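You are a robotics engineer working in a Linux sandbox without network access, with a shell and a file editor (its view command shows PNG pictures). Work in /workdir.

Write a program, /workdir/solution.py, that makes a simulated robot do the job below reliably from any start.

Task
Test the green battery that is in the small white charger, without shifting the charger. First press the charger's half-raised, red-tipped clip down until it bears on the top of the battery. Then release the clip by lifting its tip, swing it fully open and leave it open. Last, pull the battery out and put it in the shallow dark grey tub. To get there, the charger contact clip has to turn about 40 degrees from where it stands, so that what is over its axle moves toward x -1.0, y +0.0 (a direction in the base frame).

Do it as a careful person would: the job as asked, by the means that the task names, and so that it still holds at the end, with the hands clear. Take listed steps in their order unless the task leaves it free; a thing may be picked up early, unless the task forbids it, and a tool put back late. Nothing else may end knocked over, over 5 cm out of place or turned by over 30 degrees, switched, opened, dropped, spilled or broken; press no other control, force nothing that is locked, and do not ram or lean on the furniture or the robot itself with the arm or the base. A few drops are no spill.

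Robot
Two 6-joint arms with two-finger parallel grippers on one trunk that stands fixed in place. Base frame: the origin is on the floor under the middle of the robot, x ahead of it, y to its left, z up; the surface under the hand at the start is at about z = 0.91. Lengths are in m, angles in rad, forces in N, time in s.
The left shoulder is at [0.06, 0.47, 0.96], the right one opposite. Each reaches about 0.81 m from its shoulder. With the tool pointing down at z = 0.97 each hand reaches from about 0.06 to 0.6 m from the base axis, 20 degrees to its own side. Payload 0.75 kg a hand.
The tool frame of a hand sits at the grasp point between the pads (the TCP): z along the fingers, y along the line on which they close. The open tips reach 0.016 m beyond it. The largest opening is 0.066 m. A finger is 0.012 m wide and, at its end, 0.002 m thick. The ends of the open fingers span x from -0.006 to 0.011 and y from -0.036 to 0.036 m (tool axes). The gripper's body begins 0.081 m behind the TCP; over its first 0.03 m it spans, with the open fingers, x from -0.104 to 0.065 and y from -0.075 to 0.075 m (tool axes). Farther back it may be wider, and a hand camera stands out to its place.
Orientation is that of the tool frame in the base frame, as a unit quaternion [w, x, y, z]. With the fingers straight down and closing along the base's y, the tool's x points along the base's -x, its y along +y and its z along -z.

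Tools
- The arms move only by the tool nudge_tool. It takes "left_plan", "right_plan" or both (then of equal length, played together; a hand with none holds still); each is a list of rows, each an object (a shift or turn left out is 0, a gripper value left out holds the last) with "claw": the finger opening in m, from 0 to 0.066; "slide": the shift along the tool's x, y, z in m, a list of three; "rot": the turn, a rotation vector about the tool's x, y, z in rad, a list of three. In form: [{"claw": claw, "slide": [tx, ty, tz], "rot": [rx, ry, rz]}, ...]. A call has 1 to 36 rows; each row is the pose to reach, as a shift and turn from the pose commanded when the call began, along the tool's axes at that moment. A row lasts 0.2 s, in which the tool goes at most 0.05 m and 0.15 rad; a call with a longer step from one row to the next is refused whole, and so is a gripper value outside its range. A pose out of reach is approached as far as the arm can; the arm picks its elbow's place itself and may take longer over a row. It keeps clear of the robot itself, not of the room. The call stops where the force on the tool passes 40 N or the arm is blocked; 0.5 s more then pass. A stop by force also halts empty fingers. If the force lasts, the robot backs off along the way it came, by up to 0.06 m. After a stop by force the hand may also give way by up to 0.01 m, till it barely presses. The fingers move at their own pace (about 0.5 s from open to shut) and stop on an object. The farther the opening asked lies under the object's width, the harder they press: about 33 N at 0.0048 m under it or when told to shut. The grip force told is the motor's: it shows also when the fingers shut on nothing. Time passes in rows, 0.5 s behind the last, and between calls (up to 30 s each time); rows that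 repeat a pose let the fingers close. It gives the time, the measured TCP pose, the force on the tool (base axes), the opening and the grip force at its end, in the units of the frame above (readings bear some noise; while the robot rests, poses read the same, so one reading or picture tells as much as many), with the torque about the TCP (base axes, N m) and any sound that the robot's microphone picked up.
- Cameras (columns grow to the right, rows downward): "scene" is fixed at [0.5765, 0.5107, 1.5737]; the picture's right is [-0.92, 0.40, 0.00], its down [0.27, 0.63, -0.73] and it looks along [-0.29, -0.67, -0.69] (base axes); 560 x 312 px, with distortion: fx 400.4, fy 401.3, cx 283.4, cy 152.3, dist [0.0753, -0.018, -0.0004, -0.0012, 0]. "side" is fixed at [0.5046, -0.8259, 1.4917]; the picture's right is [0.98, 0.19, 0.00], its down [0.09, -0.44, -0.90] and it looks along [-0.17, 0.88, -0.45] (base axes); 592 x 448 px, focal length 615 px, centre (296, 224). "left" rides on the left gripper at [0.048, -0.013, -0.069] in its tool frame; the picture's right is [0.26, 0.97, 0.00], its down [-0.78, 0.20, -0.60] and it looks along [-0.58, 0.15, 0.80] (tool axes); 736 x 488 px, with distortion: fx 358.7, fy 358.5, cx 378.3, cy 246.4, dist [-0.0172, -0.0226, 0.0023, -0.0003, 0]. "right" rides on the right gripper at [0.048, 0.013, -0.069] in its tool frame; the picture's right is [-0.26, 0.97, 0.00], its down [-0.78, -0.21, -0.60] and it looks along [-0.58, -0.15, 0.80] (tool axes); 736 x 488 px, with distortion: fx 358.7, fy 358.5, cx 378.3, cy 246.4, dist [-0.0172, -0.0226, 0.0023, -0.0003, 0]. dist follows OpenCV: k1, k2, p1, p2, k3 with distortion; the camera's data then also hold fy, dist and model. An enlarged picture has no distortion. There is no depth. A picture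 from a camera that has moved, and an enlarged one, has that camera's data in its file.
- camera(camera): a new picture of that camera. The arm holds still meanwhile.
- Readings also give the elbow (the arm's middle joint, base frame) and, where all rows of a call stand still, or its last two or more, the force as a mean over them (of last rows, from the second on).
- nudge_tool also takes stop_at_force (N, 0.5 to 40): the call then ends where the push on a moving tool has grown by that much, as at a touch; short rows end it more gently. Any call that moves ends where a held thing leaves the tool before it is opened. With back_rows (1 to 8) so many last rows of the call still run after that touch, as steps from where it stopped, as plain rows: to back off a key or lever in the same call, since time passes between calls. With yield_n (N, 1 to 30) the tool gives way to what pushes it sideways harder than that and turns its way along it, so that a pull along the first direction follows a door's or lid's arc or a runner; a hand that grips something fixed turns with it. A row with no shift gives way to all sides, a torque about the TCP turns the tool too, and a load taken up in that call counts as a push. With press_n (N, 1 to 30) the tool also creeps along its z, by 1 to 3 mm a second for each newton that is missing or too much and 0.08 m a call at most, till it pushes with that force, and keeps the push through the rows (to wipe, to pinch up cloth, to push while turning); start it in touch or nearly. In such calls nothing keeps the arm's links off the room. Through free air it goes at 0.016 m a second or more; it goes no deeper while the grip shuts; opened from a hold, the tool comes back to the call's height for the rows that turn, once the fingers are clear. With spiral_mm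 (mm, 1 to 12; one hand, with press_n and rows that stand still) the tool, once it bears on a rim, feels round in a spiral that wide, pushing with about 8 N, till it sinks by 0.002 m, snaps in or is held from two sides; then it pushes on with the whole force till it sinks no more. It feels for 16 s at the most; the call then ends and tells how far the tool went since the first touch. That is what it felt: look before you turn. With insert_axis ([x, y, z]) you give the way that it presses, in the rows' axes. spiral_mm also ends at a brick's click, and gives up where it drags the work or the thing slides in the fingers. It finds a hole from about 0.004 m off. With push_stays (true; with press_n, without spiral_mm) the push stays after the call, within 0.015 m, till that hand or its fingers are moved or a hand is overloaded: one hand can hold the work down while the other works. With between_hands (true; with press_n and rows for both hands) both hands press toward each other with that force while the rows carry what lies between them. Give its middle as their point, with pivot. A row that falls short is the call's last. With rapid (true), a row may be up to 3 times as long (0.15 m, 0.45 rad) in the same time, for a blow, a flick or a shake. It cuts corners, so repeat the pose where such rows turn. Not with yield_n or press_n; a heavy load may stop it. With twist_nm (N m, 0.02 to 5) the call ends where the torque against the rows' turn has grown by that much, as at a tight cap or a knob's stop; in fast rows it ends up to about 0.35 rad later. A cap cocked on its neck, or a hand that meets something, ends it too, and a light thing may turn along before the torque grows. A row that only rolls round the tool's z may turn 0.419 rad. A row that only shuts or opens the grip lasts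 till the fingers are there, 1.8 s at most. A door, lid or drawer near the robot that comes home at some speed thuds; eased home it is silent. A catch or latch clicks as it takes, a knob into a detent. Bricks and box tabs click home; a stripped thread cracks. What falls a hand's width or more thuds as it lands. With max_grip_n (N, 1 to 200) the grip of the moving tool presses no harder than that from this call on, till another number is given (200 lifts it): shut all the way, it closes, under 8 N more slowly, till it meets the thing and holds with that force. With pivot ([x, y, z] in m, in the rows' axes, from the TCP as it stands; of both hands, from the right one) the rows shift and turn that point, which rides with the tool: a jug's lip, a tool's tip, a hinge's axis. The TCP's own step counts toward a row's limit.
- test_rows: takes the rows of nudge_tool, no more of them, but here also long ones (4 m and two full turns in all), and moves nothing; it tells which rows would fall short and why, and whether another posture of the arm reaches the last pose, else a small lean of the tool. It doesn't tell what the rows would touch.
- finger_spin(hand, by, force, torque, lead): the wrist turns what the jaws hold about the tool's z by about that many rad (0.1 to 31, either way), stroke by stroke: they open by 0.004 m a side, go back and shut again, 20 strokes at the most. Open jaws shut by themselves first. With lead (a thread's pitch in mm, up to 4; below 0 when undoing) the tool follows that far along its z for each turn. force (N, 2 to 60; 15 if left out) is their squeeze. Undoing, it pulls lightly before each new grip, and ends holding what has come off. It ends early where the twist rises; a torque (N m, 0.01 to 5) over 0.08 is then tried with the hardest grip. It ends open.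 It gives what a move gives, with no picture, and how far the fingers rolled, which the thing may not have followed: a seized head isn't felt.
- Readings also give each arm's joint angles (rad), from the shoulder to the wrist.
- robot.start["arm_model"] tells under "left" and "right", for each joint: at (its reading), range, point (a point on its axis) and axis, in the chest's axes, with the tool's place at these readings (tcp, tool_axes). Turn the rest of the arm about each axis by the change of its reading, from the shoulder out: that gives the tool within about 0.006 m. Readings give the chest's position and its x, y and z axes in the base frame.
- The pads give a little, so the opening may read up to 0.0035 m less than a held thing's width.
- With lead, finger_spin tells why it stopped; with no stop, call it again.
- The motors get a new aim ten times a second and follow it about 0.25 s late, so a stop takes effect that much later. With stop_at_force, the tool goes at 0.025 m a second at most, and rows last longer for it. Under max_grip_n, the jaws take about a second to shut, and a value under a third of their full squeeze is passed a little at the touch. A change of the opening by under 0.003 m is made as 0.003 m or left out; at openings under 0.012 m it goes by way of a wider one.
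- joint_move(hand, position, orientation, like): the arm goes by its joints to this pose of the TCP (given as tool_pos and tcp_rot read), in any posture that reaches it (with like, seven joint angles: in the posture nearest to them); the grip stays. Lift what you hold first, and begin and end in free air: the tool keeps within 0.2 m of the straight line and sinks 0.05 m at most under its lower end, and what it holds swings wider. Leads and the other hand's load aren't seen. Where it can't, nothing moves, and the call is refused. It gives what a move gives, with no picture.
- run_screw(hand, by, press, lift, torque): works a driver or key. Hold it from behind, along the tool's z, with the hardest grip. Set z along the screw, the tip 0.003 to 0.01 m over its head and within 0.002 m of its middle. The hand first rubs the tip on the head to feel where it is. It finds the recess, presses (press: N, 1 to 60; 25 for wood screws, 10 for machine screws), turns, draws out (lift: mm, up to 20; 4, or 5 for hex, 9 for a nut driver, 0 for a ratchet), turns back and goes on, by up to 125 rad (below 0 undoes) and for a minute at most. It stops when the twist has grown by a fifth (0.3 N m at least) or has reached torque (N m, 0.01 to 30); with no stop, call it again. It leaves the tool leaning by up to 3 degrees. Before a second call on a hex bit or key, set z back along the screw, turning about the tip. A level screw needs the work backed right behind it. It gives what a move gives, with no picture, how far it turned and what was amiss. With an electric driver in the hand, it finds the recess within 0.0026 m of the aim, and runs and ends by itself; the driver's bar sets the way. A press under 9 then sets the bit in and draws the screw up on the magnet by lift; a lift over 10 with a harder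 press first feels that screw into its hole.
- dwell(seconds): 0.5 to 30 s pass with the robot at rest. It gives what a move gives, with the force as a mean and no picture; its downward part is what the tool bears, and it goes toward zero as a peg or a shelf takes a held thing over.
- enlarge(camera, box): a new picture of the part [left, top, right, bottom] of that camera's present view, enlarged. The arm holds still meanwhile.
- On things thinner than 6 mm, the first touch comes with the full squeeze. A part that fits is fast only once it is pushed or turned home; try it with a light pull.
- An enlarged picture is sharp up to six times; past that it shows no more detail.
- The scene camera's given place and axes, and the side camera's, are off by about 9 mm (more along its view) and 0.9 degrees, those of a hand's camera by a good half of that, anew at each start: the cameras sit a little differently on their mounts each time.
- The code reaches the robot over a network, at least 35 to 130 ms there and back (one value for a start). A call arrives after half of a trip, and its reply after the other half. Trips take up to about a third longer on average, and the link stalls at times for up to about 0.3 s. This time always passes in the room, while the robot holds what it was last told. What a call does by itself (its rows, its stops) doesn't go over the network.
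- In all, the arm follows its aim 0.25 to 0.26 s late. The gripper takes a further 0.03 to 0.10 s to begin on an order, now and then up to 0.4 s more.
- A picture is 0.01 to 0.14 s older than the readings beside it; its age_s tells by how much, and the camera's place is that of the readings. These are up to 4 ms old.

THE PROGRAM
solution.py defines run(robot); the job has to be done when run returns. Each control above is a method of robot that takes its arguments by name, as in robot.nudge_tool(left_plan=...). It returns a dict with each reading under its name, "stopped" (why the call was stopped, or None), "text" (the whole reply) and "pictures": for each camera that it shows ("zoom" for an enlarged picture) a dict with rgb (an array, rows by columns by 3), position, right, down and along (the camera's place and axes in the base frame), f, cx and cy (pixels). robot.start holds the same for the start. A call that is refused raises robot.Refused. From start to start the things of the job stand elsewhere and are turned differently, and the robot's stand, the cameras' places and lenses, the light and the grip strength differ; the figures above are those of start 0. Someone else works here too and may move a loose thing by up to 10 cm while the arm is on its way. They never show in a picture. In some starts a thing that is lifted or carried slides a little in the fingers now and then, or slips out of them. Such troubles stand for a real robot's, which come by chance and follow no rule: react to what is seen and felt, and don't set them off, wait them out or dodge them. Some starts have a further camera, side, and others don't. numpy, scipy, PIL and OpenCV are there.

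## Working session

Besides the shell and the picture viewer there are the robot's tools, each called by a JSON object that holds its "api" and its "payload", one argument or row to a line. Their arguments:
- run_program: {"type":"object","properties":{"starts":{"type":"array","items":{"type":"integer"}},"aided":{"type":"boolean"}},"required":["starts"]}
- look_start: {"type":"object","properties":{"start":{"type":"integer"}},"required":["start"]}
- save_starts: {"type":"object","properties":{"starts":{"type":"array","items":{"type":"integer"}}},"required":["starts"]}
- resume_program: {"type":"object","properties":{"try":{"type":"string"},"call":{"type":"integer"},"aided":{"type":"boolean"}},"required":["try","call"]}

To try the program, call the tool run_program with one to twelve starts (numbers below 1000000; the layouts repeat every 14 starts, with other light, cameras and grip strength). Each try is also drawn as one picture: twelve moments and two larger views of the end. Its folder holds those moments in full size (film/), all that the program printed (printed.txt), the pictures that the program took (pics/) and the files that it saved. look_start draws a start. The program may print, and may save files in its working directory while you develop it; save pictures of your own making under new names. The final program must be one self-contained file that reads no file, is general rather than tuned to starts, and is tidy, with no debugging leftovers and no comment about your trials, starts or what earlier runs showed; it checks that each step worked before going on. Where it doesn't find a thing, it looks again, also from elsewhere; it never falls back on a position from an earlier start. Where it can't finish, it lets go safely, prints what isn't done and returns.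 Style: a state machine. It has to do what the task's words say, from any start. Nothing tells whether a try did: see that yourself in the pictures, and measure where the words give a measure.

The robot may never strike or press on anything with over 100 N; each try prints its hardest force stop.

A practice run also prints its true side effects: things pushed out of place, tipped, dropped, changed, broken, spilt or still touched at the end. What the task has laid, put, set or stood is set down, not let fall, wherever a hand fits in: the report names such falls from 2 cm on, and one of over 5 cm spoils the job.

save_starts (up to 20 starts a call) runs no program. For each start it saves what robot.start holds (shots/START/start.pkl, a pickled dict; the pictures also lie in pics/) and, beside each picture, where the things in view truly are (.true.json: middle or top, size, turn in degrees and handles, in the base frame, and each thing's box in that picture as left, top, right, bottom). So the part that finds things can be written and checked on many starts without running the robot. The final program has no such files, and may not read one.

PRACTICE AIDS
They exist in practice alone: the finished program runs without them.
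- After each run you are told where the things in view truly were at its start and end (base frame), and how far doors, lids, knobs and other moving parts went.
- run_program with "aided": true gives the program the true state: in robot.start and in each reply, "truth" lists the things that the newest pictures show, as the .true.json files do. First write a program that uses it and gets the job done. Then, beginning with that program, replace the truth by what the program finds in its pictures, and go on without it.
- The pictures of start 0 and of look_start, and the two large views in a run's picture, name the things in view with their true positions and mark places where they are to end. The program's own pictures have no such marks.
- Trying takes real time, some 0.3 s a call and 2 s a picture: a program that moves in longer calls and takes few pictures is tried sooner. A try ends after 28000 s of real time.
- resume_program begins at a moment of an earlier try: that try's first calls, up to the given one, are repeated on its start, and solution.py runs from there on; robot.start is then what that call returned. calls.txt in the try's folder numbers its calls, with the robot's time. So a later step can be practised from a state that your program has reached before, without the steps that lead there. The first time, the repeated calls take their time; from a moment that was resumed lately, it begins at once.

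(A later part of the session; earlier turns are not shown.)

```bash
cd /workdir; wc -l src/*.py; cat src/60_job.py
```

```text
  146 src/10_geometry.py
  191 src/20_view.py
  373 src/30_things.py
  209 src/40_arm.py
  157 src/50_plan.py
  399 src/60_job.py
 1475 total


# ---------------------------------------------------------------- the job

PITCH = rad(35)
MOST_VISITS = 8


def best_sighting(views, find):
    """The picture in which a thing fits best, with that fit; None if none shows it."""
    found = [(view, fit) for view in views for fit in [find(view)] if fit]
    return max(found, key=lambda pair: pair[1].score, default=None)


def pressing(angle):
    """Where the fingers' lower edge is while they bear on the clip's tip from above."""
    return on_clip(angle, CLIP_LENGTH, CLIP_OVER) + turn(min(angle, PITCH - rad(16)) * Y) @ (0.009 * X)


def lifting(angle):
    """Where the fingers' upper edge is while they bear on the clip's tip from below."""
    return on_clip(angle, CLIP_LENGTH, CLIP_UNDER) + turn(max(angle, PITCH + rad(19)) * Y) @ (0.012 * X)


class Job:
    """Each state is a method that returns the next state's name."""

    def __init__(self, robot):
        self.robot, self.room = robot, Room()
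        self.arms = [Arm(robot, hand) for hand in HANDS]
        self.arm, self.heading = self.arms[0], 0.0
        self.cameras = [name for name in robot.start['pictures'] if name not in HANDS]
        self.first_views = [View(robot.start['pictures'][name]) for name in self.cameras]
        self.clip = self.battery = None
        self.seated = True
        self.visits = collections.Counter()
        self.undone = {'press': 'pressing the clip down', 'open': 'opening the clip',
                       'pull': 'pulling the battery out', 'check': 'putting the battery in the tub'}

    # Moving about

    def park(self, arm):
        side = np.sign(arm.chain.shoulder[1])
        if side * arm.pose[1, 3] < 0.32 or arm.pose[2, 3] < 1.13:
            arm.travel(frame(pointing(-0.3 * side, np.pi / 2), (0.28, 0.35 * side, 1.16)), self.room)

    def other(self, arm):
        return self.arms[1 - self.arms.index(arm)]

    def use(self, arm):
        self.park(self.other(arm))
        self.arm = arm

    def at(self, point, tip):
        """The tool pose that brings a point of the fingers to a point in the charger's frame."""
        axes = pointing(self.heading, PITCH)
        return self.room.charger @ frame(axes, point - axes @ tip)

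    def stance(self, back=0.09, height=0.06, pitch=PITCH, aside=0.0):
        """A pose in front of the charger from which the camera sees it."""
        return self.room.charger @ frame(turn((self.heading + aside) * Z)) @ frame(pointing(0, pitch), (-back, 0, height))

    def home_in(self, plan, sight):
        """Near a planned pose, looking and planning anew at each halt. Give the last plan, or None."""
        seen, near_misses, far_misses = False, 0, 0
        for _ in range(10):
            move = plan()
            if move is None or far_misses >= min(len(move.outlooks), 2):
                return None
            way, swing = apart(self.arm.pose, move.hover)
            if seen and way < 0.012 and swing < rad(17):
                self.arm.settle(move.hover, 0.002)
                return move
            if seen and way < 0.11 and swing < rad(25):
                self.arm.settle(move.hover, 0.003)
                seen = sight() or near_misses > 0
                near_misses += not seen
            else:
                self.arm.travel(move.outlooks[far_misses], self.room)
                seen = sight()
                far_misses += not seen
        return None

    # Looking

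    def fixed_views(self):
        return [View(self.robot.camera(camera=name)['pictures'][name]) for name in self.cameras]

    def overlook(self, place, height=0.19):
        """A picture of a place from above, if a hand gets there."""
        arms = sorted(self.arms, key=lambda arm: norm(place - arm.chain.shoulder) - 0.2 * (arm is self.arm))
        for arm in arms if self.arm.grasp is None else [self.arm]:
            pose = plan_overlook(arm, self.room, place, height)
            if pose is not None:
                self.use(arm)
                arm.travel(pose, self.room)
                return [arm.look()]
        return []

    def tour(self, near):
        """Pictures from ever more places, beginning where the thing was last."""
        places = list(grid((0.45, 0.58), (0.1, -0.1, 0.3, -0.3), [COUNTER_Z]))
        if near is not None:
            yield self.overlook(np.r_[near[:2, 3], COUNTER_Z])
            places.sort(key=lambda place: norm(place - near[:3, 3]))
        yield self.fixed_views()
        for place in places:
            yield self.overlook(place)

    def seek(self, spot, near, name=None, first=()):
        """Look until a thing is spotted. If it is not, give None or, if it is named, give up."""
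        for views in itertools.chain([first], self.tour(near)):
            pose = spot(views)
            if pose is not None:
                return pose
        if name:
            raise Trouble(f'{name} is not to be seen')
        return None

    @staticmethod
    def spot_charger(views):
        found = best_sighting(views, find_charger)
        return found and placed(*found, DECK_Z)

    def spot_tub(self, views):
        found = best_sighting(views, lambda view: find_tub(view, self.room.charger))
        return found and placed(*found, COUNTER_Z)

    def battery_in(self, view, within):
        fits = find_battery(view, self.room.ground)
        return best_fit(fit for fit in fits if apart(view.pose @ fit.pose, self.battery)[0] < within)

    def spot_battery(self, views):
        found = best_sighting(views, lambda view: self.battery_in(view, 0.4))
        return found and self.room.rested(found[0].pose @ found[1].pose)

    def sight_clip(self, span, lean):
        """Note the clip's angle, if its tip shows, and whether the battery is in. Give the charger's fit, or None."""
        view = self.arm.look()
        fit = track_charger(view, self.room.charger, span, lean) or track_charger(view, self.room.charger, 0.025, 0.03)
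        if fit:
            self.clip, self.seated = clip_angle(view, fit, self.clip), holds_battery(view, fit)
        return fit

    def sight_charger(self, span=0.006, lean=0.01):
        """Like sight_clip, and measure the charger's place where enough of it shows."""
        fit = self.sight_clip(span, lean)
        if fit and fit.in_view > 0.5:
            self.room.charger = self.arm.locate(fit, DECK_Z)
        return fit

    def sight_tub(self, view=None):
        view = view or self.arm.look()
        fit = track_tub(view, self.room.tub) or find_tub(view, self.room.charger)
        if fit:
            self.room.tub = self.arm.locate(fit, COUNTER_Z)
        return bool(fit)

    def sight_battery(self, view=None):
        view = view or self.arm.look()
        view.pose = self.arm.pose @ self.arm.mount
        fit = self.battery_in(view, 0.12)
        if fit:
            self.battery = self.room.rested(view.pose @ fit.pose)
            self.arm.rise += 0.7 * (self.battery - view.pose @ fit.pose)[2, 3]
        return bool(fit)

    # The states

    def survey(self):
        """Find the charger and the tub."""
        views = self.first_views + [arm.view(self.robot.start['pictures'][arm.hand]) for arm in self.arms]
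        if self.room.charger is None:
            self.room.charger = self.seek(self.spot_charger, None, 'the charger', views)
            self.room.tub = self.seek(self.spot_tub, None, 'the tub', views)
        else:
            self.room.charger = self.seek(self.spot_charger, self.room.charger, 'the charger')
        return 'approach'

    def approach(self):
        """Bring a hand before the charger and measure it from there."""
        arms = sorted(self.arms, key=lambda arm: norm(self.room.charger[:3, 3] - arm.chain.shoulder))
        for self.heading, arm in itertools.product(rad([0, -10, 10, -20, 20]), arms):
            if arm.reaches(self.at(lifting(CLIP_OPEN), UPPER_TIP), self.stance(0, 0.04), self.stance(0.14, 0.08)):
                break
        else:
            raise Trouble('the charger is out of reach')
        self.use(arm)
        arm.travel(self.stance(0.11, 0.13, rad(60)), self.room)
        if arm.width < WIDE - 0.005:
            arm.grip(WIDE)
        view, before = arm.look(), self.room.charger
        fit = find_charger(view) or track_charger(view, before, 0.025, 0.05)
        if not fit:
            return 'survey'
        self.room.charger, self.clip = arm.locate(fit, DECK_Z), clip_angle(view, fit)
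        if apart(before, self.room.charger)[0] > 0.05:
            return 'approach'
        sightings = []
        for back, height, span, lean in ((0.145, 0.08, 0.02, 0.03), (0.09, 0.06, 0.006, 0.01)):
            arm.settle(self.stance(back, height), 0.004)
            fit = self.sight_charger(span, lean)
            if not fit:
                return 'approach'
            sightings.append([arm.pose[:3, 3], self.room.charger[:3, 3]])
        # Where the charger seems to move sideways as the hand nears it, the hand's heading is misread.
        way, drift = np.subtract(*sightings[::-1])
        if norm(drift) > 0.012 or self.clip is None:
            return 'approach'
        arm.lean = turn(np.cross(way, drift)[2] / norm(way[:2]) ** 2 * Z) @ arm.lean
        self.room.charger = arm.locate(fit, DECK_Z)
        return next(iter(self.undone))

    def press(self):
        """Push the clip's tip down with the shut fingers."""
        arm, end = self.arm, rad(3 - 2 * self.visits['press'])
        path = [self.at(pressing(a), LOWER_TIP) for a in np.linspace(self.clip + rad(10), end, 13)]
        above = shift(0, 0, 0.02) @ path[0]
        arm.glide(above @ shift(0, 0, -0.01), claw=SHUT)
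        arm.settle(path[0], 0.002, 0.008)
        arm.glide(*path[1:], step=0.005, learn=False)
        arm.glide(path[-1] @ shift(0, 0, -0.02), self.stance(), claw=None)
        arm.grip(WIDE)
        self.clip = None
        if not self.sight_charger() or self.clip is None:
            return 'approach'
        if self.clip > rad(4):
            return 'press'
        del self.undone['press']
        return 'open'

    def open(self):
        """Lift the clip's tip and follow it round to its stop."""
        arm, again = self.arm, min(self.visits['open'] - 1, 2)
        if self.clip < CLIP_OPEN - rad(2):
            end = CLIP_OPEN + rad(2 * again)
            path = [self.at(lifting(a), UPPER_TIP) for a in np.linspace(self.clip - rad(8), end, 25)]
            back = shift(*-0.025 * self.room.charger[:3, 0])
            arm.settle(back @ path[0], 0.002, claw=SHUT)
            arm.glide(path[0], step=0.005)
            arm.glide(*path[1:], step=0.005, learn=False)
            arm.glide(back @ path[-1], self.stance(0.06, 0.09))
        aside = rad(35) * np.sign(arm.bearing(self.room.charger[:3, 3]) - yaw_of(self.room.charger)) - self.heading
        arm.glide(self.stance(0.1, 0.085, rad(48), aside), claw=WIDE)
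        self.clip = None
        self.sight_clip(0.016, 0.02)
        from_aside = self.clip
        arm.settle(self.stance(), 0.004)
        if not self.sight_charger(0.016) or self.clip is None:
            return 'approach'
        if from_aside is not None:
            self.clip = from_aside
        if self.clip < CLIP_OPEN - rad(2 + 1.5 * again):
            return 'open'
        del self.undone['open']
        return 'pull'

    def pull(self):
        """Take the battery by its top and draw it straight up."""
        if not self.seated:
            return 'recover'
        arm, tool = self.arm, self.at(0.04 * Z, PINCH - 0.001 * Z)
        arm.settle(self.at(turn(self.heading * Z) @ (-0.03, 0, 0.043), PINCH), claw=0.03)
        arm.settle(tool, step=0.005)
        if not arm.pinch(inverse(arm.pose) @ self.room.charger @ SEATED):
            arm.grip(0.03)
            arm.glide(self.stance())
            return 'recover'
        arm.glide(shift(0, 0, 0.015) @ tool, step=0.003, learn=False)
        if not shows_green(arm.snap(), inverse(arm.mount) @ arm.grasp, 0.012, 0.018):
            arm.lower(tool, 0.003)
            arm.grip(0.03)
            arm.glide(self.stance())
            return 'approach'
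        arm.glide(shift(0, 0, 0.03) @ tool, step=0.005, learn=False)
        arm.glide(self.stance(0.06, 0.075), step=0.01)
        del self.undone['pull']
        return 'carry'

    def carry(self):
        """Lay the battery in the tub."""
        room, most = self.room, MOST_FALL if self.visits['relay'] else EASY_FALL
        if self.visits['carry'] == 1:
            tub = self.spot_tub(self.fixed_views())
            if tub is not None and apart(tub, room.tub)[0] > 0.03:
                room.tub = tub

        def plan():
            return plan_lay(self.arm, room, self.arm.grasp, room.tub, most)

        move = self.home_in(plan, self.sight_tub)
        if move:
            self.lay(move, 0.009)
            return 'check'
        tub = self.seek(self.spot_tub, room.tub) if plan() or self.visits['relay'] else None
        if tub is None:
            return 'relay'
        room.tub = tub
        return 'carry' if plan() and self.visits['carry'] % 3 else 'relay'

    def lay(self, move, slack):
        self.arm.lower(move.tool, slack)
        self.arm.grip(move.opening)
        self.battery = move.battery
        self.arm.glide(move.hover, step=0.006, learn=False)
        self.arm.grip(WIDE)

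    def relay(self):
        """Lay the battery on a bare part of the counter from which the other hand gets it to the tub."""
        arm, room, doubt = self.arm, self.room, 0.015 + 0.01 * self.visits['relay']
        site = self.seek(lambda views: plan_relay(arm, self.other(arm), room, self.first_views + views, doubt),
                         None, 'a bare place within reach of both hands', self.fixed_views())
        move = self.home_in(lambda: plan_lay(arm, room, arm.grasp, site, MOST_FALL), lambda: bool(arm.look()))
        if not move:
            return 'relay'
        self.lay(move, 0.012)
        return 'pick'

    def pick(self):
        """Take the loose battery up, with the hand that gets it to the tub best."""
        room = self.room
        rated = {arm: rate_grasps(arm, room) for arm in self.arms}
        moves = {arm: plan_pick(arm, room, self.battery, rated[arm]) for arm in self.arms}
        arm = min(self.arms, key=lambda a: moves[a].cost if moves[a] else np.inf)
        if not moves[arm]:
            raise Trouble('the battery lies where no hand can take it')
        self.use(arm)
        move = self.home_in(lambda: plan_pick(arm, room, self.battery, rated[arm]), self.sight_battery)
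        if not move:
            return 'recover'
        arm.grip(move.opening)
        arm.lower(move.tool, 0.012 * (move.lift > 0))
        if arm.pinch(inverse(move.tool) @ move.battery):
            arm.glide(move.hover, step=0.006, learn=False)
            return 'carry'
        arm.grip(move.opening)
        arm.glide(move.hover, step=0.006, learn=False)
        arm.glide(move.outlooks[0], claw=WIDE)
        return 'recover'

    def recover(self):
        """Find out where the battery has gone."""
        arm = self.arm
        if arm.width < WIDE - 0.005:
            arm.glide(shift(0, 0, 0.02) @ arm.pose @ shift(0, 0, -0.04), learn=False)
            arm.grip(WIDE)
        if 'pull' in self.undone:
            self.battery = self.room.charger @ SEATED
            loose = self.spot_battery(self.overlook(self.battery[:3, 3], 0.14))
            if self.seated and (loose is None or apart(loose, self.battery)[0] < 0.03):
                return 'approach'
            del self.undone['pull']
        self.battery = self.seek(self.spot_battery, self.battery, 'the battery')
        return 'check' if apart(self.battery, self.room.tub)[0] < 0.07 else 'pick'

    def check(self):
        """See that the battery lies in the tub."""
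        for height in (0.09, 0.14):
            for view in self.overlook(self.room.tub[:3, 3], height):
                if self.sight_tub(view) and self.sight_battery(view):
                    if not self.room.in_tub(self.battery):
                        return 'pick'
                    del self.undone['check']
                    return 'done'
        self.room.tub = self.seek(self.spot_tub, self.room.tub, 'the tub')
        return 'recover'

    def withdraw(self):
        """Put down what is held and take both hands away."""
        arm = self.arm
        if arm.grasp is not None:
            sites = (level(spot, yaw) for spot in grid((0.42, 0.5), np.arange(-0.2, 0.21, 0.05), [COUNTER_Z])
                     if self.room.is_free(spot, 0.06) for yaw in (0, np.pi / 2))
            move = next(filter(None, (plan_lay(arm, self.room, arm.grasp, site, MOST_FALL) for site in sites)), None)
            if move:
                arm.travel(move.hover, self.room)
                self.lay(move, 0.012)
        for arm in self.arms:
            self.park(arm)


def run(robot):
    job, state = Job(robot), 'survey'
    while state != 'done':
        job.visits[state] += 1
        try:
            if job.visits[state] > MOST_VISITS:
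                raise Trouble(f'the step "{state}" keeps failing')
            state = getattr(job, state)()
        except Dropped:
            print('The battery has slipped out of the fingers.')
            job.battery, state = job.arm.pose, 'recover'
        except (Trouble, robot.Refused) as trouble:
            print(f'Stopped: {trouble}. Not done: {", ".join(job.undone.values())}.')
            break
    try:
        job.withdraw()
    except (Trouble, Dropped, robot.Refused) as trouble:
        print(f'The hands could not be taken away: {trouble!r}.')
```

```bash
cd /workdir; cat tmp/mk.sh; cat dev/inject.py; cat dev/debug.py
```

```text
cd /workdir; cat src/*.py dev/debug.py "$@" > solution.py; python3 -m pyflakes src/*.py >/dev/null 2>&1; python3 -c "import solution"

# practice only: lets the battery fall at a random moment, and makes the first swing of the clip short
import zlib
_spy=Spy.__getattr__
INJ={'left':None,'done':0}
def spy(s,k):
    f=_spy(s,k)
    if k!='nudge_tool': return f
    def g(**a):
        if INJ['left'] is None:
            rng=np.random.default_rng(zlib.crc32(s._r.start['pictures']['scene']['rgb'].tobytes()))
            INJ['left']=int(rng.integers(8,85)); INJ['again']=int(rng.integers(10,120))
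        key,rows=next(iter(a.items())); arm=JOB.arm
        if arm.grasp is not None and key.startswith(arm.hand) and 'claw' not in rows[0] and INJ['done']<2:
            if INJ['left']<len(rows):
                i=min(INJ['left'],max(len(rows)-3,0)); INJ['done']+=1; INJ['left']=INJ['again']
                for j,r in enumerate(rows): 
                    if j>=i: r['claw']=.024 if j<i+2 else 0.0
                f(**a); r=f(**{key:[{'claw':0.0}]*3}); PATH.append(f"DROP@{np.round(r[arm.hand+'_tool_pos'],2).tolist()}"); log('  DROP',i,len(rows)); return r
            INJ['left']-=len(rows)
        return f(**a)
    return g
Spy.__getattr__=spy
_open=Job.open; _lifting=lifting
def short_open(s):
    global lifting
    if False: lifting=lambda a:_lifting(min(a,rad(np.random.uniform(85,85.01)+INJ['again']%11)))
    try: return _open(s)
    finally: lifting=_lifting
Job.open=short_open
_rate=rate_grasps
def rate_grasps(arm,room):
    r=_rate(arm,room)
    if INJ.get('again',1)%2==0 and JOB.visits['pick']==1: r=[(g,c+(0 if by_ends(g) else .1)) for g,c in r]
    return r
_pinch=Arm.pinch
def pinch(s,g):
    r=_pinch(s,g); PATH.append(('ENDS' if by_ends(g) else 'side')+f'={s.width}'); return r
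Arm.pinch=pinch


np.set_printoptions(precision=4,suppress=True,linewidth=200,legacy='1.25')
VERB=open('/dev/null','w')
import atexit,sys,time
LOG=open('log.txt','w',buffering=1)
def log(*a): print(*a,file=LOG)
TRUTH={}
def truth_of(r):
    for t in r.get('truth') or []:
        TRUTH[t['name']+('*' if 'top' in t and t['name']=='battery tub' else '')]=t
def truth_line():
    T=TRUTH; o=[]
    if 'charger contact clip' in T: o.append(('clip',T['charger contact clip']['now']))
    for n in ('rechargeable battery','battery charger','battery tub*'):
        if n in T: t=T[n]; o.append((n[-4:],t.get('centre',t.get('top')),t.get('tilt'),t.get('yaw')))
    return ' '.join(str(x) for x in o).replace("'",'').replace(', ',',')
_follow=Arm.follow
def follow(s,path,claw=None,learn=True):
    ok=_follow(s,path,claw,learn); g=s.chain.tool(path[-1])
    log('   ',s.hand[0],'t',s.last['time'],len(path),'to',g[:3,3].round(3),'err',((s.reading[:3,3]-g[:3,3])*1000).round(1),'F',s.last[s.hand+'_contact_force'],'w',s.width,'' if ok else ('STOP',s.last['stopped'],[k for k in s.last if 'reach' in k]),*[(k,s.last[k]) for k in s.last if not k.startswith(('left','right','chest')) and k not in('time','text','stopped','truth','pictures')])
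    if not ok: print('STOP',s.last['time'],s.last['stopped'],[k for k in s.last if 'reach' in k])
    return ok
Arm.follow=follow
_take=Arm.take
def take(s,r): s.last=r; _take(s,r)
Arm.take=take
_grip=Arm.grip
def grip(s,w):
    if s.grasp is not None:
        s.snap(); b=TRUTH.get('rechargeable battery'); NOTE.append(f"rel z={b and b['centre'][2]}")
    _grip(s,w); log('    grip',w,s.width,s.last[s.hand+'_finger_force'])
Arm.grip=grip
def fs(f): return f and (round(float(f.in_view),2),round(float(f.agree),2))
import pickle
class Spy:
    def __init__(s,r): s._r=r; s.n=0; truth_of(r.start)
    def __getattr__(s,k):
        v=getattr(s._r,k)
        if k in('camera','enlarge','nudge_tool','joint_move'):
            def f(**a):
                s.n+=1; r=v(**a)
                if k in('camera','enlarge'):
                    TRUTH.clear(); truth_of(r); log('  pic',s.n,a.get('camera'),truth_line())
                return r
            return f
        return v
def wrapf(name,fmt):
    f=globals()[name]
    def g(*a,**k):
        t=time.time(); r=f(*a,**k); log('   ',name,fmt(r,*a),f'{time.time()-t:.1f}s'); return r
    globals()[name]=g
wrapf('find_charger',lambda r,*a:fs(r)); wrapf('track_charger',lambda r,*a:fs(r)); wrapf('track_tub',lambda r,*a:fs(r))
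wrapf('find_tub',lambda f,v,c:f and (fs(f),(v.pose@f.pose)[:3,3].round(3))); wrapf('find_battery',lambda r,v,g:[(fs(f),(v.pose@f.pose)[:3,3].round(3),round(float((v.pose@f.pose)[2,0]),2)) for f in r])
wrapf('shows_green',lambda r,*a:r); wrapf('clip_angle',lambda r,*a:r and round(np.degrees(r),1))
wrapf('find_held',lambda r,*a:((r[:3,3]*1e3).round(1),round(np.degrees(np.arctan2(r[2,0],r[0,0])),1),'same' if r is a[2] else ''))
_view=Arm.view
def view(s,p):
    v=_view(s,p)
    if p is not s.robot.start["pictures"][s.hand]: pickle.dump(dict(pose=v.pose,mount=s.mount,width=s.width,grasp=s.grasp,charger=JOB and JOB.room.charger,tub=JOB and JOB.room.tub,truth=dict(TRUTH)),open(f"v{s.robot.n:03d}_{s.hand}.pkl","wb"))
    return v
Arm.view=view
_locate=Arm.locate
def locate(s,*a,**k):
    P=_locate(s,*a,**k); log('    located',P[:3,3].round(4),'yaw',round(np.degrees(yaw_of(P)),1),'rise',round(s.rise*1e3,1),'lean',np.degrees(turn_of(s.lean)).round(1)); return P
Arm.locate=locate
_home=Job.home_in
def home_in(s,plan,sight):
    def p():
        m=plan(); log('    plan',m and (m.tool[:3,3].round(3),'z',m.tool[:3,2].round(2),'x',m.tool[:3,0].round(2),'lift',round(m.lift*1e3,1),'cost',round(m.cost*1e3,1),'open',m.opening,'str',round(float(s.arm.chain.stretch(m.tool)),2))); return m
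    return _home(s,p,sight)
Job.home_in=home_in
_lower=Arm.lower
def lower(s,pose,slack):
    zs=[]; snd=s.send
    def send(a,c): r=snd(a,c); zs.append(round((s.pose[2,3]-pose[2,3])*1e3,1)); return r
    s.send=send
    try: _lower(s,pose,slack)
    finally: del s.send
    log('    lower',slack,zs,'xy',((s.pose-pose)[:2,3]*1e3).round(1))
Arm.lower=lower
JOB=None; PATH=[]; NOTE=PATH
def wraps(name):
    f=getattr(Job,name)
    def g(s):
        global JOB; JOB=s
        log('==',name,s.arm.hand,s.arm.last['time']); PATH.append(name); return f(s)
    setattr(Job,name,g)
for n in 'survey approach press open pull carry relay pick recover check withdraw'.split(): wraps(n)
_run=run
def run(robot):
    try: _run(Spy(robot))
    finally: print(' '.join(PATH))
```

```bash
cd /workdir; cat src/10_geometry.py src/20_view.py
```

```text
"""Test the battery in the charger, then lay it in the tub.

A state machine: SURVEY, PRESS, OPEN, PULL, CARRY, CHECK. RELAY and PICK bring the battery to the
other hand where the tub is out of reach; PICK also takes it up again after a slip.
Lengths are in m, angles in rad. A pose is a 4 x 4 matrix.
"""
import collections
import itertools

import cv2
import numpy as np
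from numpy import radians as rad
from numpy.linalg import norm
from scipy.spatial.transform import Rotation

HANDS = ('left', 'right')
COUNTER_Z = 0.91
MOST_STRETCH = 0.975
X, Y, Z = np.eye(3)


class Trouble(Exception):
    """A step cannot be done."""


class Dropped(Exception):
    """The battery has left the fingers."""


# ---------------------------------------------------------------- geometry

def turn(vector):
    return Rotation.from_rotvec(vector).as_matrix()


def turn_of(matrix):
    return Rotation.from_matrix(matrix).as_rotvec()


def unit(vector):
    return np.asarray(vector, float) / norm(vector)


def frame(axes=np.eye(3), origin=(0, 0, 0)):
    pose = np.zeros(np.shape(axes)[:-2] + (4, 4))
    pose[..., :3, :3], pose[..., :3, 3], pose[..., 3, 3] = axes, origin, 1
    return pose


def shift(*offset):
    return frame(origin=offset)


def inverse(pose):
    return frame(pose[:3, :3].T, -pose[:3, :3].T @ pose[:3, 3])


def apply(pose, points):
    return np.asarray(points) @ pose[:3, :3].T + pose[:3, 3]


def apply_each(poses, points):
    return points @ poses[:, :3, :3].transpose(0, 2, 1) + poses[:, None, :3, 3]


def apart(a, b):
    """The distance and the angle between two poses."""
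    return norm(a[:3, 3] - b[:3, 3]), norm(turn_of(a[:3, :3].T @ b[:3, :3]))


def yaw_of(pose):
    return np.arctan2(pose[1, 0], pose[0, 0])


def level(origin, yaw):
    """An upright pose."""
    return frame(turn(yaw * Z), origin)


def pointing(heading, pitch, roll=0.0):
    """Tool axes with the fingers toward a heading and pitched below the horizontal."""
    return Rotation.from_euler('ZYZ', [heading, np.pi / 2 + pitch, roll]).as_matrix()


def grid(*axes):
    return np.array(list(itertools.product(*axes)), float)


class Chain:
    """Kinematics of one arm: pan, shoulder, elbow and a three-joint wrist."""

    def __init__(self, start, hand):
        model = start['arm_model'][hand]
        chest = frame(np.transpose(start['chest axes']), start['chest position'])
        point, at = apply(chest, model['point']), model['at']
        links = [point[3] - point[1], point[5] - point[3], apply(chest, model['tcp']) - point[5]]
        ahead = np.cross(chest[:3, :3] @ model['axis'][1], Z)
        upper, fore = (np.arctan2(link @ ahead, link[2]) for link in links[:2])
        self.shoulder = point[1]
        self.lengths = norm(links, axis=1)
        self.limits = np.array(model['range'])
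        self.side = np.sign(model['axis'][0][2])
        self.zero = (np.arctan2(ahead[1], ahead[0]) - self.side * at[0],
                     upper - at[1], fore - at[1] - at[3])

    def link_axes(self, q):
        pan = turn((self.zero[0] + self.side * q[0]) * Z)
        return pan @ turn((self.zero[1] + q[1]) * Y), pan @ turn((self.zero[2] + q[1] + q[3]) * Y)

    def elbow(self, q):
        return self.shoulder + self.lengths[0] * self.link_axes(q)[0][:, 2]

    def wrist(self, tool):
        return tool[..., :3, 3] - self.lengths[2] * tool[..., :3, 2]

    def stretch(self, tool):
        """The share of the arm's full length that a pose takes."""
        return norm(self.wrist(tool) - self.shoulder, axis=-1) / self.lengths[:2].sum()

    def tool(self, q):
        fore = self.link_axes(q)[1]
        axes = fore @ Rotation.from_euler('ZYZ', [self.side * q[4], q[5], self.side * q[6]]).as_matrix()
        return frame(axes, self.elbow(q) + self.lengths[1] * fore[:, 2] + self.lengths[2] * axes[:, 2])

    def joints(self, tool):
        way = self.wrist(tool) - self.shoulder
        (upper, fore), span = self.lengths[:2], norm(way)
        slope = np.arctan2(norm(way[:2]), way[2])
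        corner = [np.arccos(np.clip((a * a + span * span - b * b) / (2 * a * span), -1, 1))
                  for a, b in ((upper, fore), (fore, upper))]
        q = np.zeros(7)
        q[0] = self.side * (np.arctan2(way[1], way[0]) - self.zero[0])
        q[1] = slope - corner[0] - self.zero[1]
        q[3] = slope + corner[1] - self.zero[2] - q[1]
        rest = Rotation.from_matrix(self.link_axes(q)[1].T @ tool[:3, :3])
        q[4:] = rest.as_euler('ZYZ') * [self.side, 1, self.side]
        return q

    def reaches(self, tool):
        """Whether a pose lies within reach, off the joints' limits and off the wrist's dead point."""
        if self.stretch(tool) > MOST_STRETCH:
            return False
        q = self.joints(tool)
        room = np.delete(np.minimum(q - self.limits[:, 0], self.limits[:, 1] - q), 2)
        return room.min() > 0.12 and q[5] > 0.25 and abs(q[4]) < 2.0


# ---------------------------------------------------------------- pictures and edge fitting

class View:
    """A picture with its camera's data. `hidden` marks what the hand covers, `blank` what is washed out."""

    def __init__(self, picture):
        self.rgb = cv2.GaussianBlur(picture['rgb'][..., :3].astype(np.float32), (0, 0), 0.8)
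        self.hidden = np.zeros(self.rgb.shape[:2], np.uint8)
        self.blank = cv2.erode(np.float32(self.rgb.min(2) > 240), np.ones((3, 3), np.uint8))
        self.focal = np.array([picture['f'], picture.get('fy', picture['f'])])
        self.centre = np.array([picture['cx'], picture['cy']]) - 0.5
        self.dist = np.array(picture.get('dist', np.zeros(5)), float)
        axes = np.transpose([picture['right'], picture['down'], picture['along']])
        self.pose = frame(Rotation.from_matrix(axes).as_matrix(), picture['position'])

    def pixels(self, points):
        """Where points, given in the camera's frame, show in the picture."""
        depth = np.maximum(points[..., 2], 1e-3)
        x, y = points[..., 0] / depth, points[..., 1] / depth
        k1, k2, p1, p2, k3 = self.dist
        r = np.minimum(x * x + y * y, 2.0)
        gain = 1 + r * (k1 + r * (k2 + r * k3))
        bent = [x * gain + 2 * p1 * x * y + p2 * (r + 2 * x * x),
                y * gain + 2 * p2 * x * y + p1 * (r + 2 * y * y)]
        return np.clip(np.stack(bent, -1) * self.focal + self.centre, -3e4, 3e4)

    def on_plane(self, pixels, height):
        """Where the rays through pixels meet a level plane, in the base frame."""
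        flat = (np.reshape(pixels, (-1, 1, 2)) - self.centre) / self.focal
        flat = cv2.undistortPoints(flat, np.eye(3), self.dist).reshape(-1, 2)
        rays = np.c_[flat, np.ones(len(flat))] @ self.pose[:3, :3].T
        return self.pose[:3, 3] + rays * (height - self.pose[2, 3]) / np.minimum(rays[:, 2:], -1e-3)

    def hide(self, points):
        """Mark the outline of a body, given in the camera's frame, as hidden."""
        hull = cv2.convexHull(self.pixels(points).astype(np.int32))
        cv2.fillConvexPoly(self.hidden, hull, 1)
        cv2.polylines(self.hidden, [hull], True, 1, 7)

    def layer(self, measure):
        """One number a pixel, from its red, green and blue; NaN where it is hidden."""
        return np.where(self.hidden, np.nan, measure(*np.moveaxis(self.rgb, 2, 0))).astype(np.float32)

    def read(self, measure, points):
        """The measure at rows and columns of points in the base frame."""
        return sample(self.layer(measure), self.pixels(apply(inverse(self.pose), points)))


def brightness(r, g, b):
    return (r + g + b) / 3


def paleness(r, g, b):
    return np.minimum(np.minimum(r, g), b)


def liveliness(r, g, b):
    """Low on dark grey, higher on what is coloured or light, also in shadow."""
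    return 1.25 * np.maximum(np.maximum(r, g), b) - paleness(r, g, b)


def colourfulness(r, g, b):
    """Low on grey, higher on what is coloured or glares."""
    return 30 + np.maximum(np.maximum(r, g), b) - np.minimum(paleness(r, g, b), 140)


def greenness(r, g, b):
    return (g - np.maximum(r, b)) / (g + 20)


def ungreenness(r, g, b):
    return 100 * (1 - np.minimum(greenness(r, g, b), 0.3))


def redness(r, g, b):
    return (r - g - 2 * np.abs(g - b)) / (r + 20)


def warmth(r, g, b):
    return (r - b) / (r + g + b + 20)


def sample(image, pixels):
    pixels = pixels.astype(np.float32)
    return cv2.remap(image, pixels[..., 0], pixels[..., 1], cv2.INTER_LINEAR,
                     borderMode=cv2.BORDER_CONSTANT, borderValue=np.nan)


# An edge model has a row for each point: its place, the edge's direction, and the side on which
# the picture's measure is higher.

def segment(a, b, outward, count, trim=0.1):
    a, b = np.array(a, float), np.array(b, float)
    points = a + (b - a) * np.linspace(trim, 1 - trim, count)[:, None]
    return np.c_[points, np.tile(np.r_[unit(b - a), outward], (count, 1))]


def rectangle(x0, x1, y0, y1, spacing, z=0.0, trim=0.15):
    corners = np.array([(x0, y0, z), (x1, y0, z), (x1, y1, z), (x0, y1, z)])
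    return np.vstack([segment(a, b, np.cross(unit(b - a), Z), max(3, int(norm(b - a) / spacing)), trim)
                      for a, b in zip(corners, np.roll(corners, -1, 0))])


def arc(centre, radius, angles, outward=None):
    radial = np.c_[np.cos(angles), np.sin(angles), 0 * angles]
    side = radial if outward is None else np.tile(outward, (len(angles), 1))
    return np.c_[centre + radius * radial, np.cross(Z, radial), side]


def normals(view, pose, edges):
    """The pixels of an edge model and the directions across its edges."""
    at, along, out = (view.pixels(apply(pose, edges[:, :3] + 1e-4 * way))
                      for way in (0, edges[:, 3:6], edges[:, 6:9]))
    across = (along - at)[:, ::-1] * [-1, 1]
    across /= norm(across, axis=1, keepdims=True) + 1e-12
    return at, across * np.where(((out - at) * across).sum(1) < 0, -1, 1)[:, None]


def rises(image, at, across, reach, least):
    """The nearest clear rise across each edge point: its pixel, whether found, whether in view."""
    offsets = np.arange(-reach - 1.5, reach + 1.6, 0.5)
    profile = sample(image, at[:, None] + offsets[:, None] * across[:, None])
    in_view, profile = np.isfinite(profile).all(1), np.nan_to_num(profile)
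    slope, offsets = profile[:, 4:] - profile[:, :-4], offsets[3:-3]
    contrast = (slope / (np.abs(np.maximum(profile[:, 4:], profile[:, :-4])) + 8))[:, 1:-1]
    contrast *= (slope[:, 1:-1] >= slope[:, :-2]) & (slope[:, 1:-1] > slope[:, 2:])
    best = np.argmax(np.minimum(contrast, 3 * least) * (1 - 0.5 * np.abs(offsets) / reach), 1)
    rows = np.arange(len(at))
    a, b, c = (slope[rows, best + k] for k in range(3))
    offset = offsets[best] + 0.25 * np.clip((a - c) / np.minimum(a - 2 * b + c, -1e-6), -1, 1)
    return at + offset[:, None] * across, in_view & (contrast[rows, best] > least), in_view


class Fit:
    """A model's pose in the camera, with the share of its points that are in view and that agree."""

    def __init__(self, pose, in_view=0.0, agree=0.0):
        self.pose, self.in_view, self.agree = pose, in_view, agree

    @property
    def score(self):
        return self.agree + 0.3 * self.in_view


def best_fit(fits):
    return max(fits, key=lambda fit: fit.score, default=None)


def fit_edges(view, image, pose, edges, spread, reaches, least=0.05, slack=1.2):
    """Move a model onto the picture's edges; `spread` tells how far each of its six axes may give."""
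    change, spread = np.zeros(6), np.asarray(spread, float)

    def moved(by):
        return pose @ frame(turn(by[3:]), by[:3])

    def miss(by):
        return ((view.pixels(apply(moved(by), edges[found, :3])) - hits[found]) * across[found]).sum(1)

    for reach in reaches:
        at, across = normals(view, moved(change), edges)
        hits, found, in_view = rises(image, at, across, reach, least)
        if found.sum() < 8:
            return Fit(pose)
        scale = max(0.5, reach / 5)
        for _ in range(4):
            error = miss(change)
            slope = np.transpose([(miss(change + 1e-6 * e) - error) / 1e-6 for e in np.eye(6)])
            weighted = slope.T / (scale ** 2 + error ** 2)
            change -= np.linalg.solve(weighted @ slope + np.diag(spread ** -2),
                                      weighted @ error + change / spread ** 2)
    in_view &= found | (sample(view.blank, at[None])[0] < 0.5)
    agreeing = np.abs(miss(change)) < slack + view.blank.mean()
    return Fit(moved(change), in_view.mean(), agreeing.sum() / in_view.sum())


def best_shift(view, image, pose, edges, span, gap=1.5, most=0.12):
    """Shift a model, by up to `span`, to where the picture rises most across its edges."""
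    across = gap * normals(view, pose, edges)[1]
    points = apply(pose, edges[:, :3])
    ray = unit(points.mean(0))
    right = unit(np.cross(Y, ray))
    steps = np.arange(-span, span + 1e-6, 0.001)
    shifts = grid(steps, steps, steps[::3]) @ np.array([right, np.cross(ray, right), ray])
    scores = []
    for part in np.array_split(shifts, 1 + len(shifts) // 4000):
        at = view.pixels(points + part[:, None])
        high, low = sample(image, at + across), sample(image, at - across)
        scores.extend(np.nan_to_num(np.clip((high - low) / (high + low + 10), -0.4 * most, most)).mean(1))
    return shift(*shifts[np.argmax(scores - 0.01 * most * norm(shifts, axis=1) / span)]) @ pose
```

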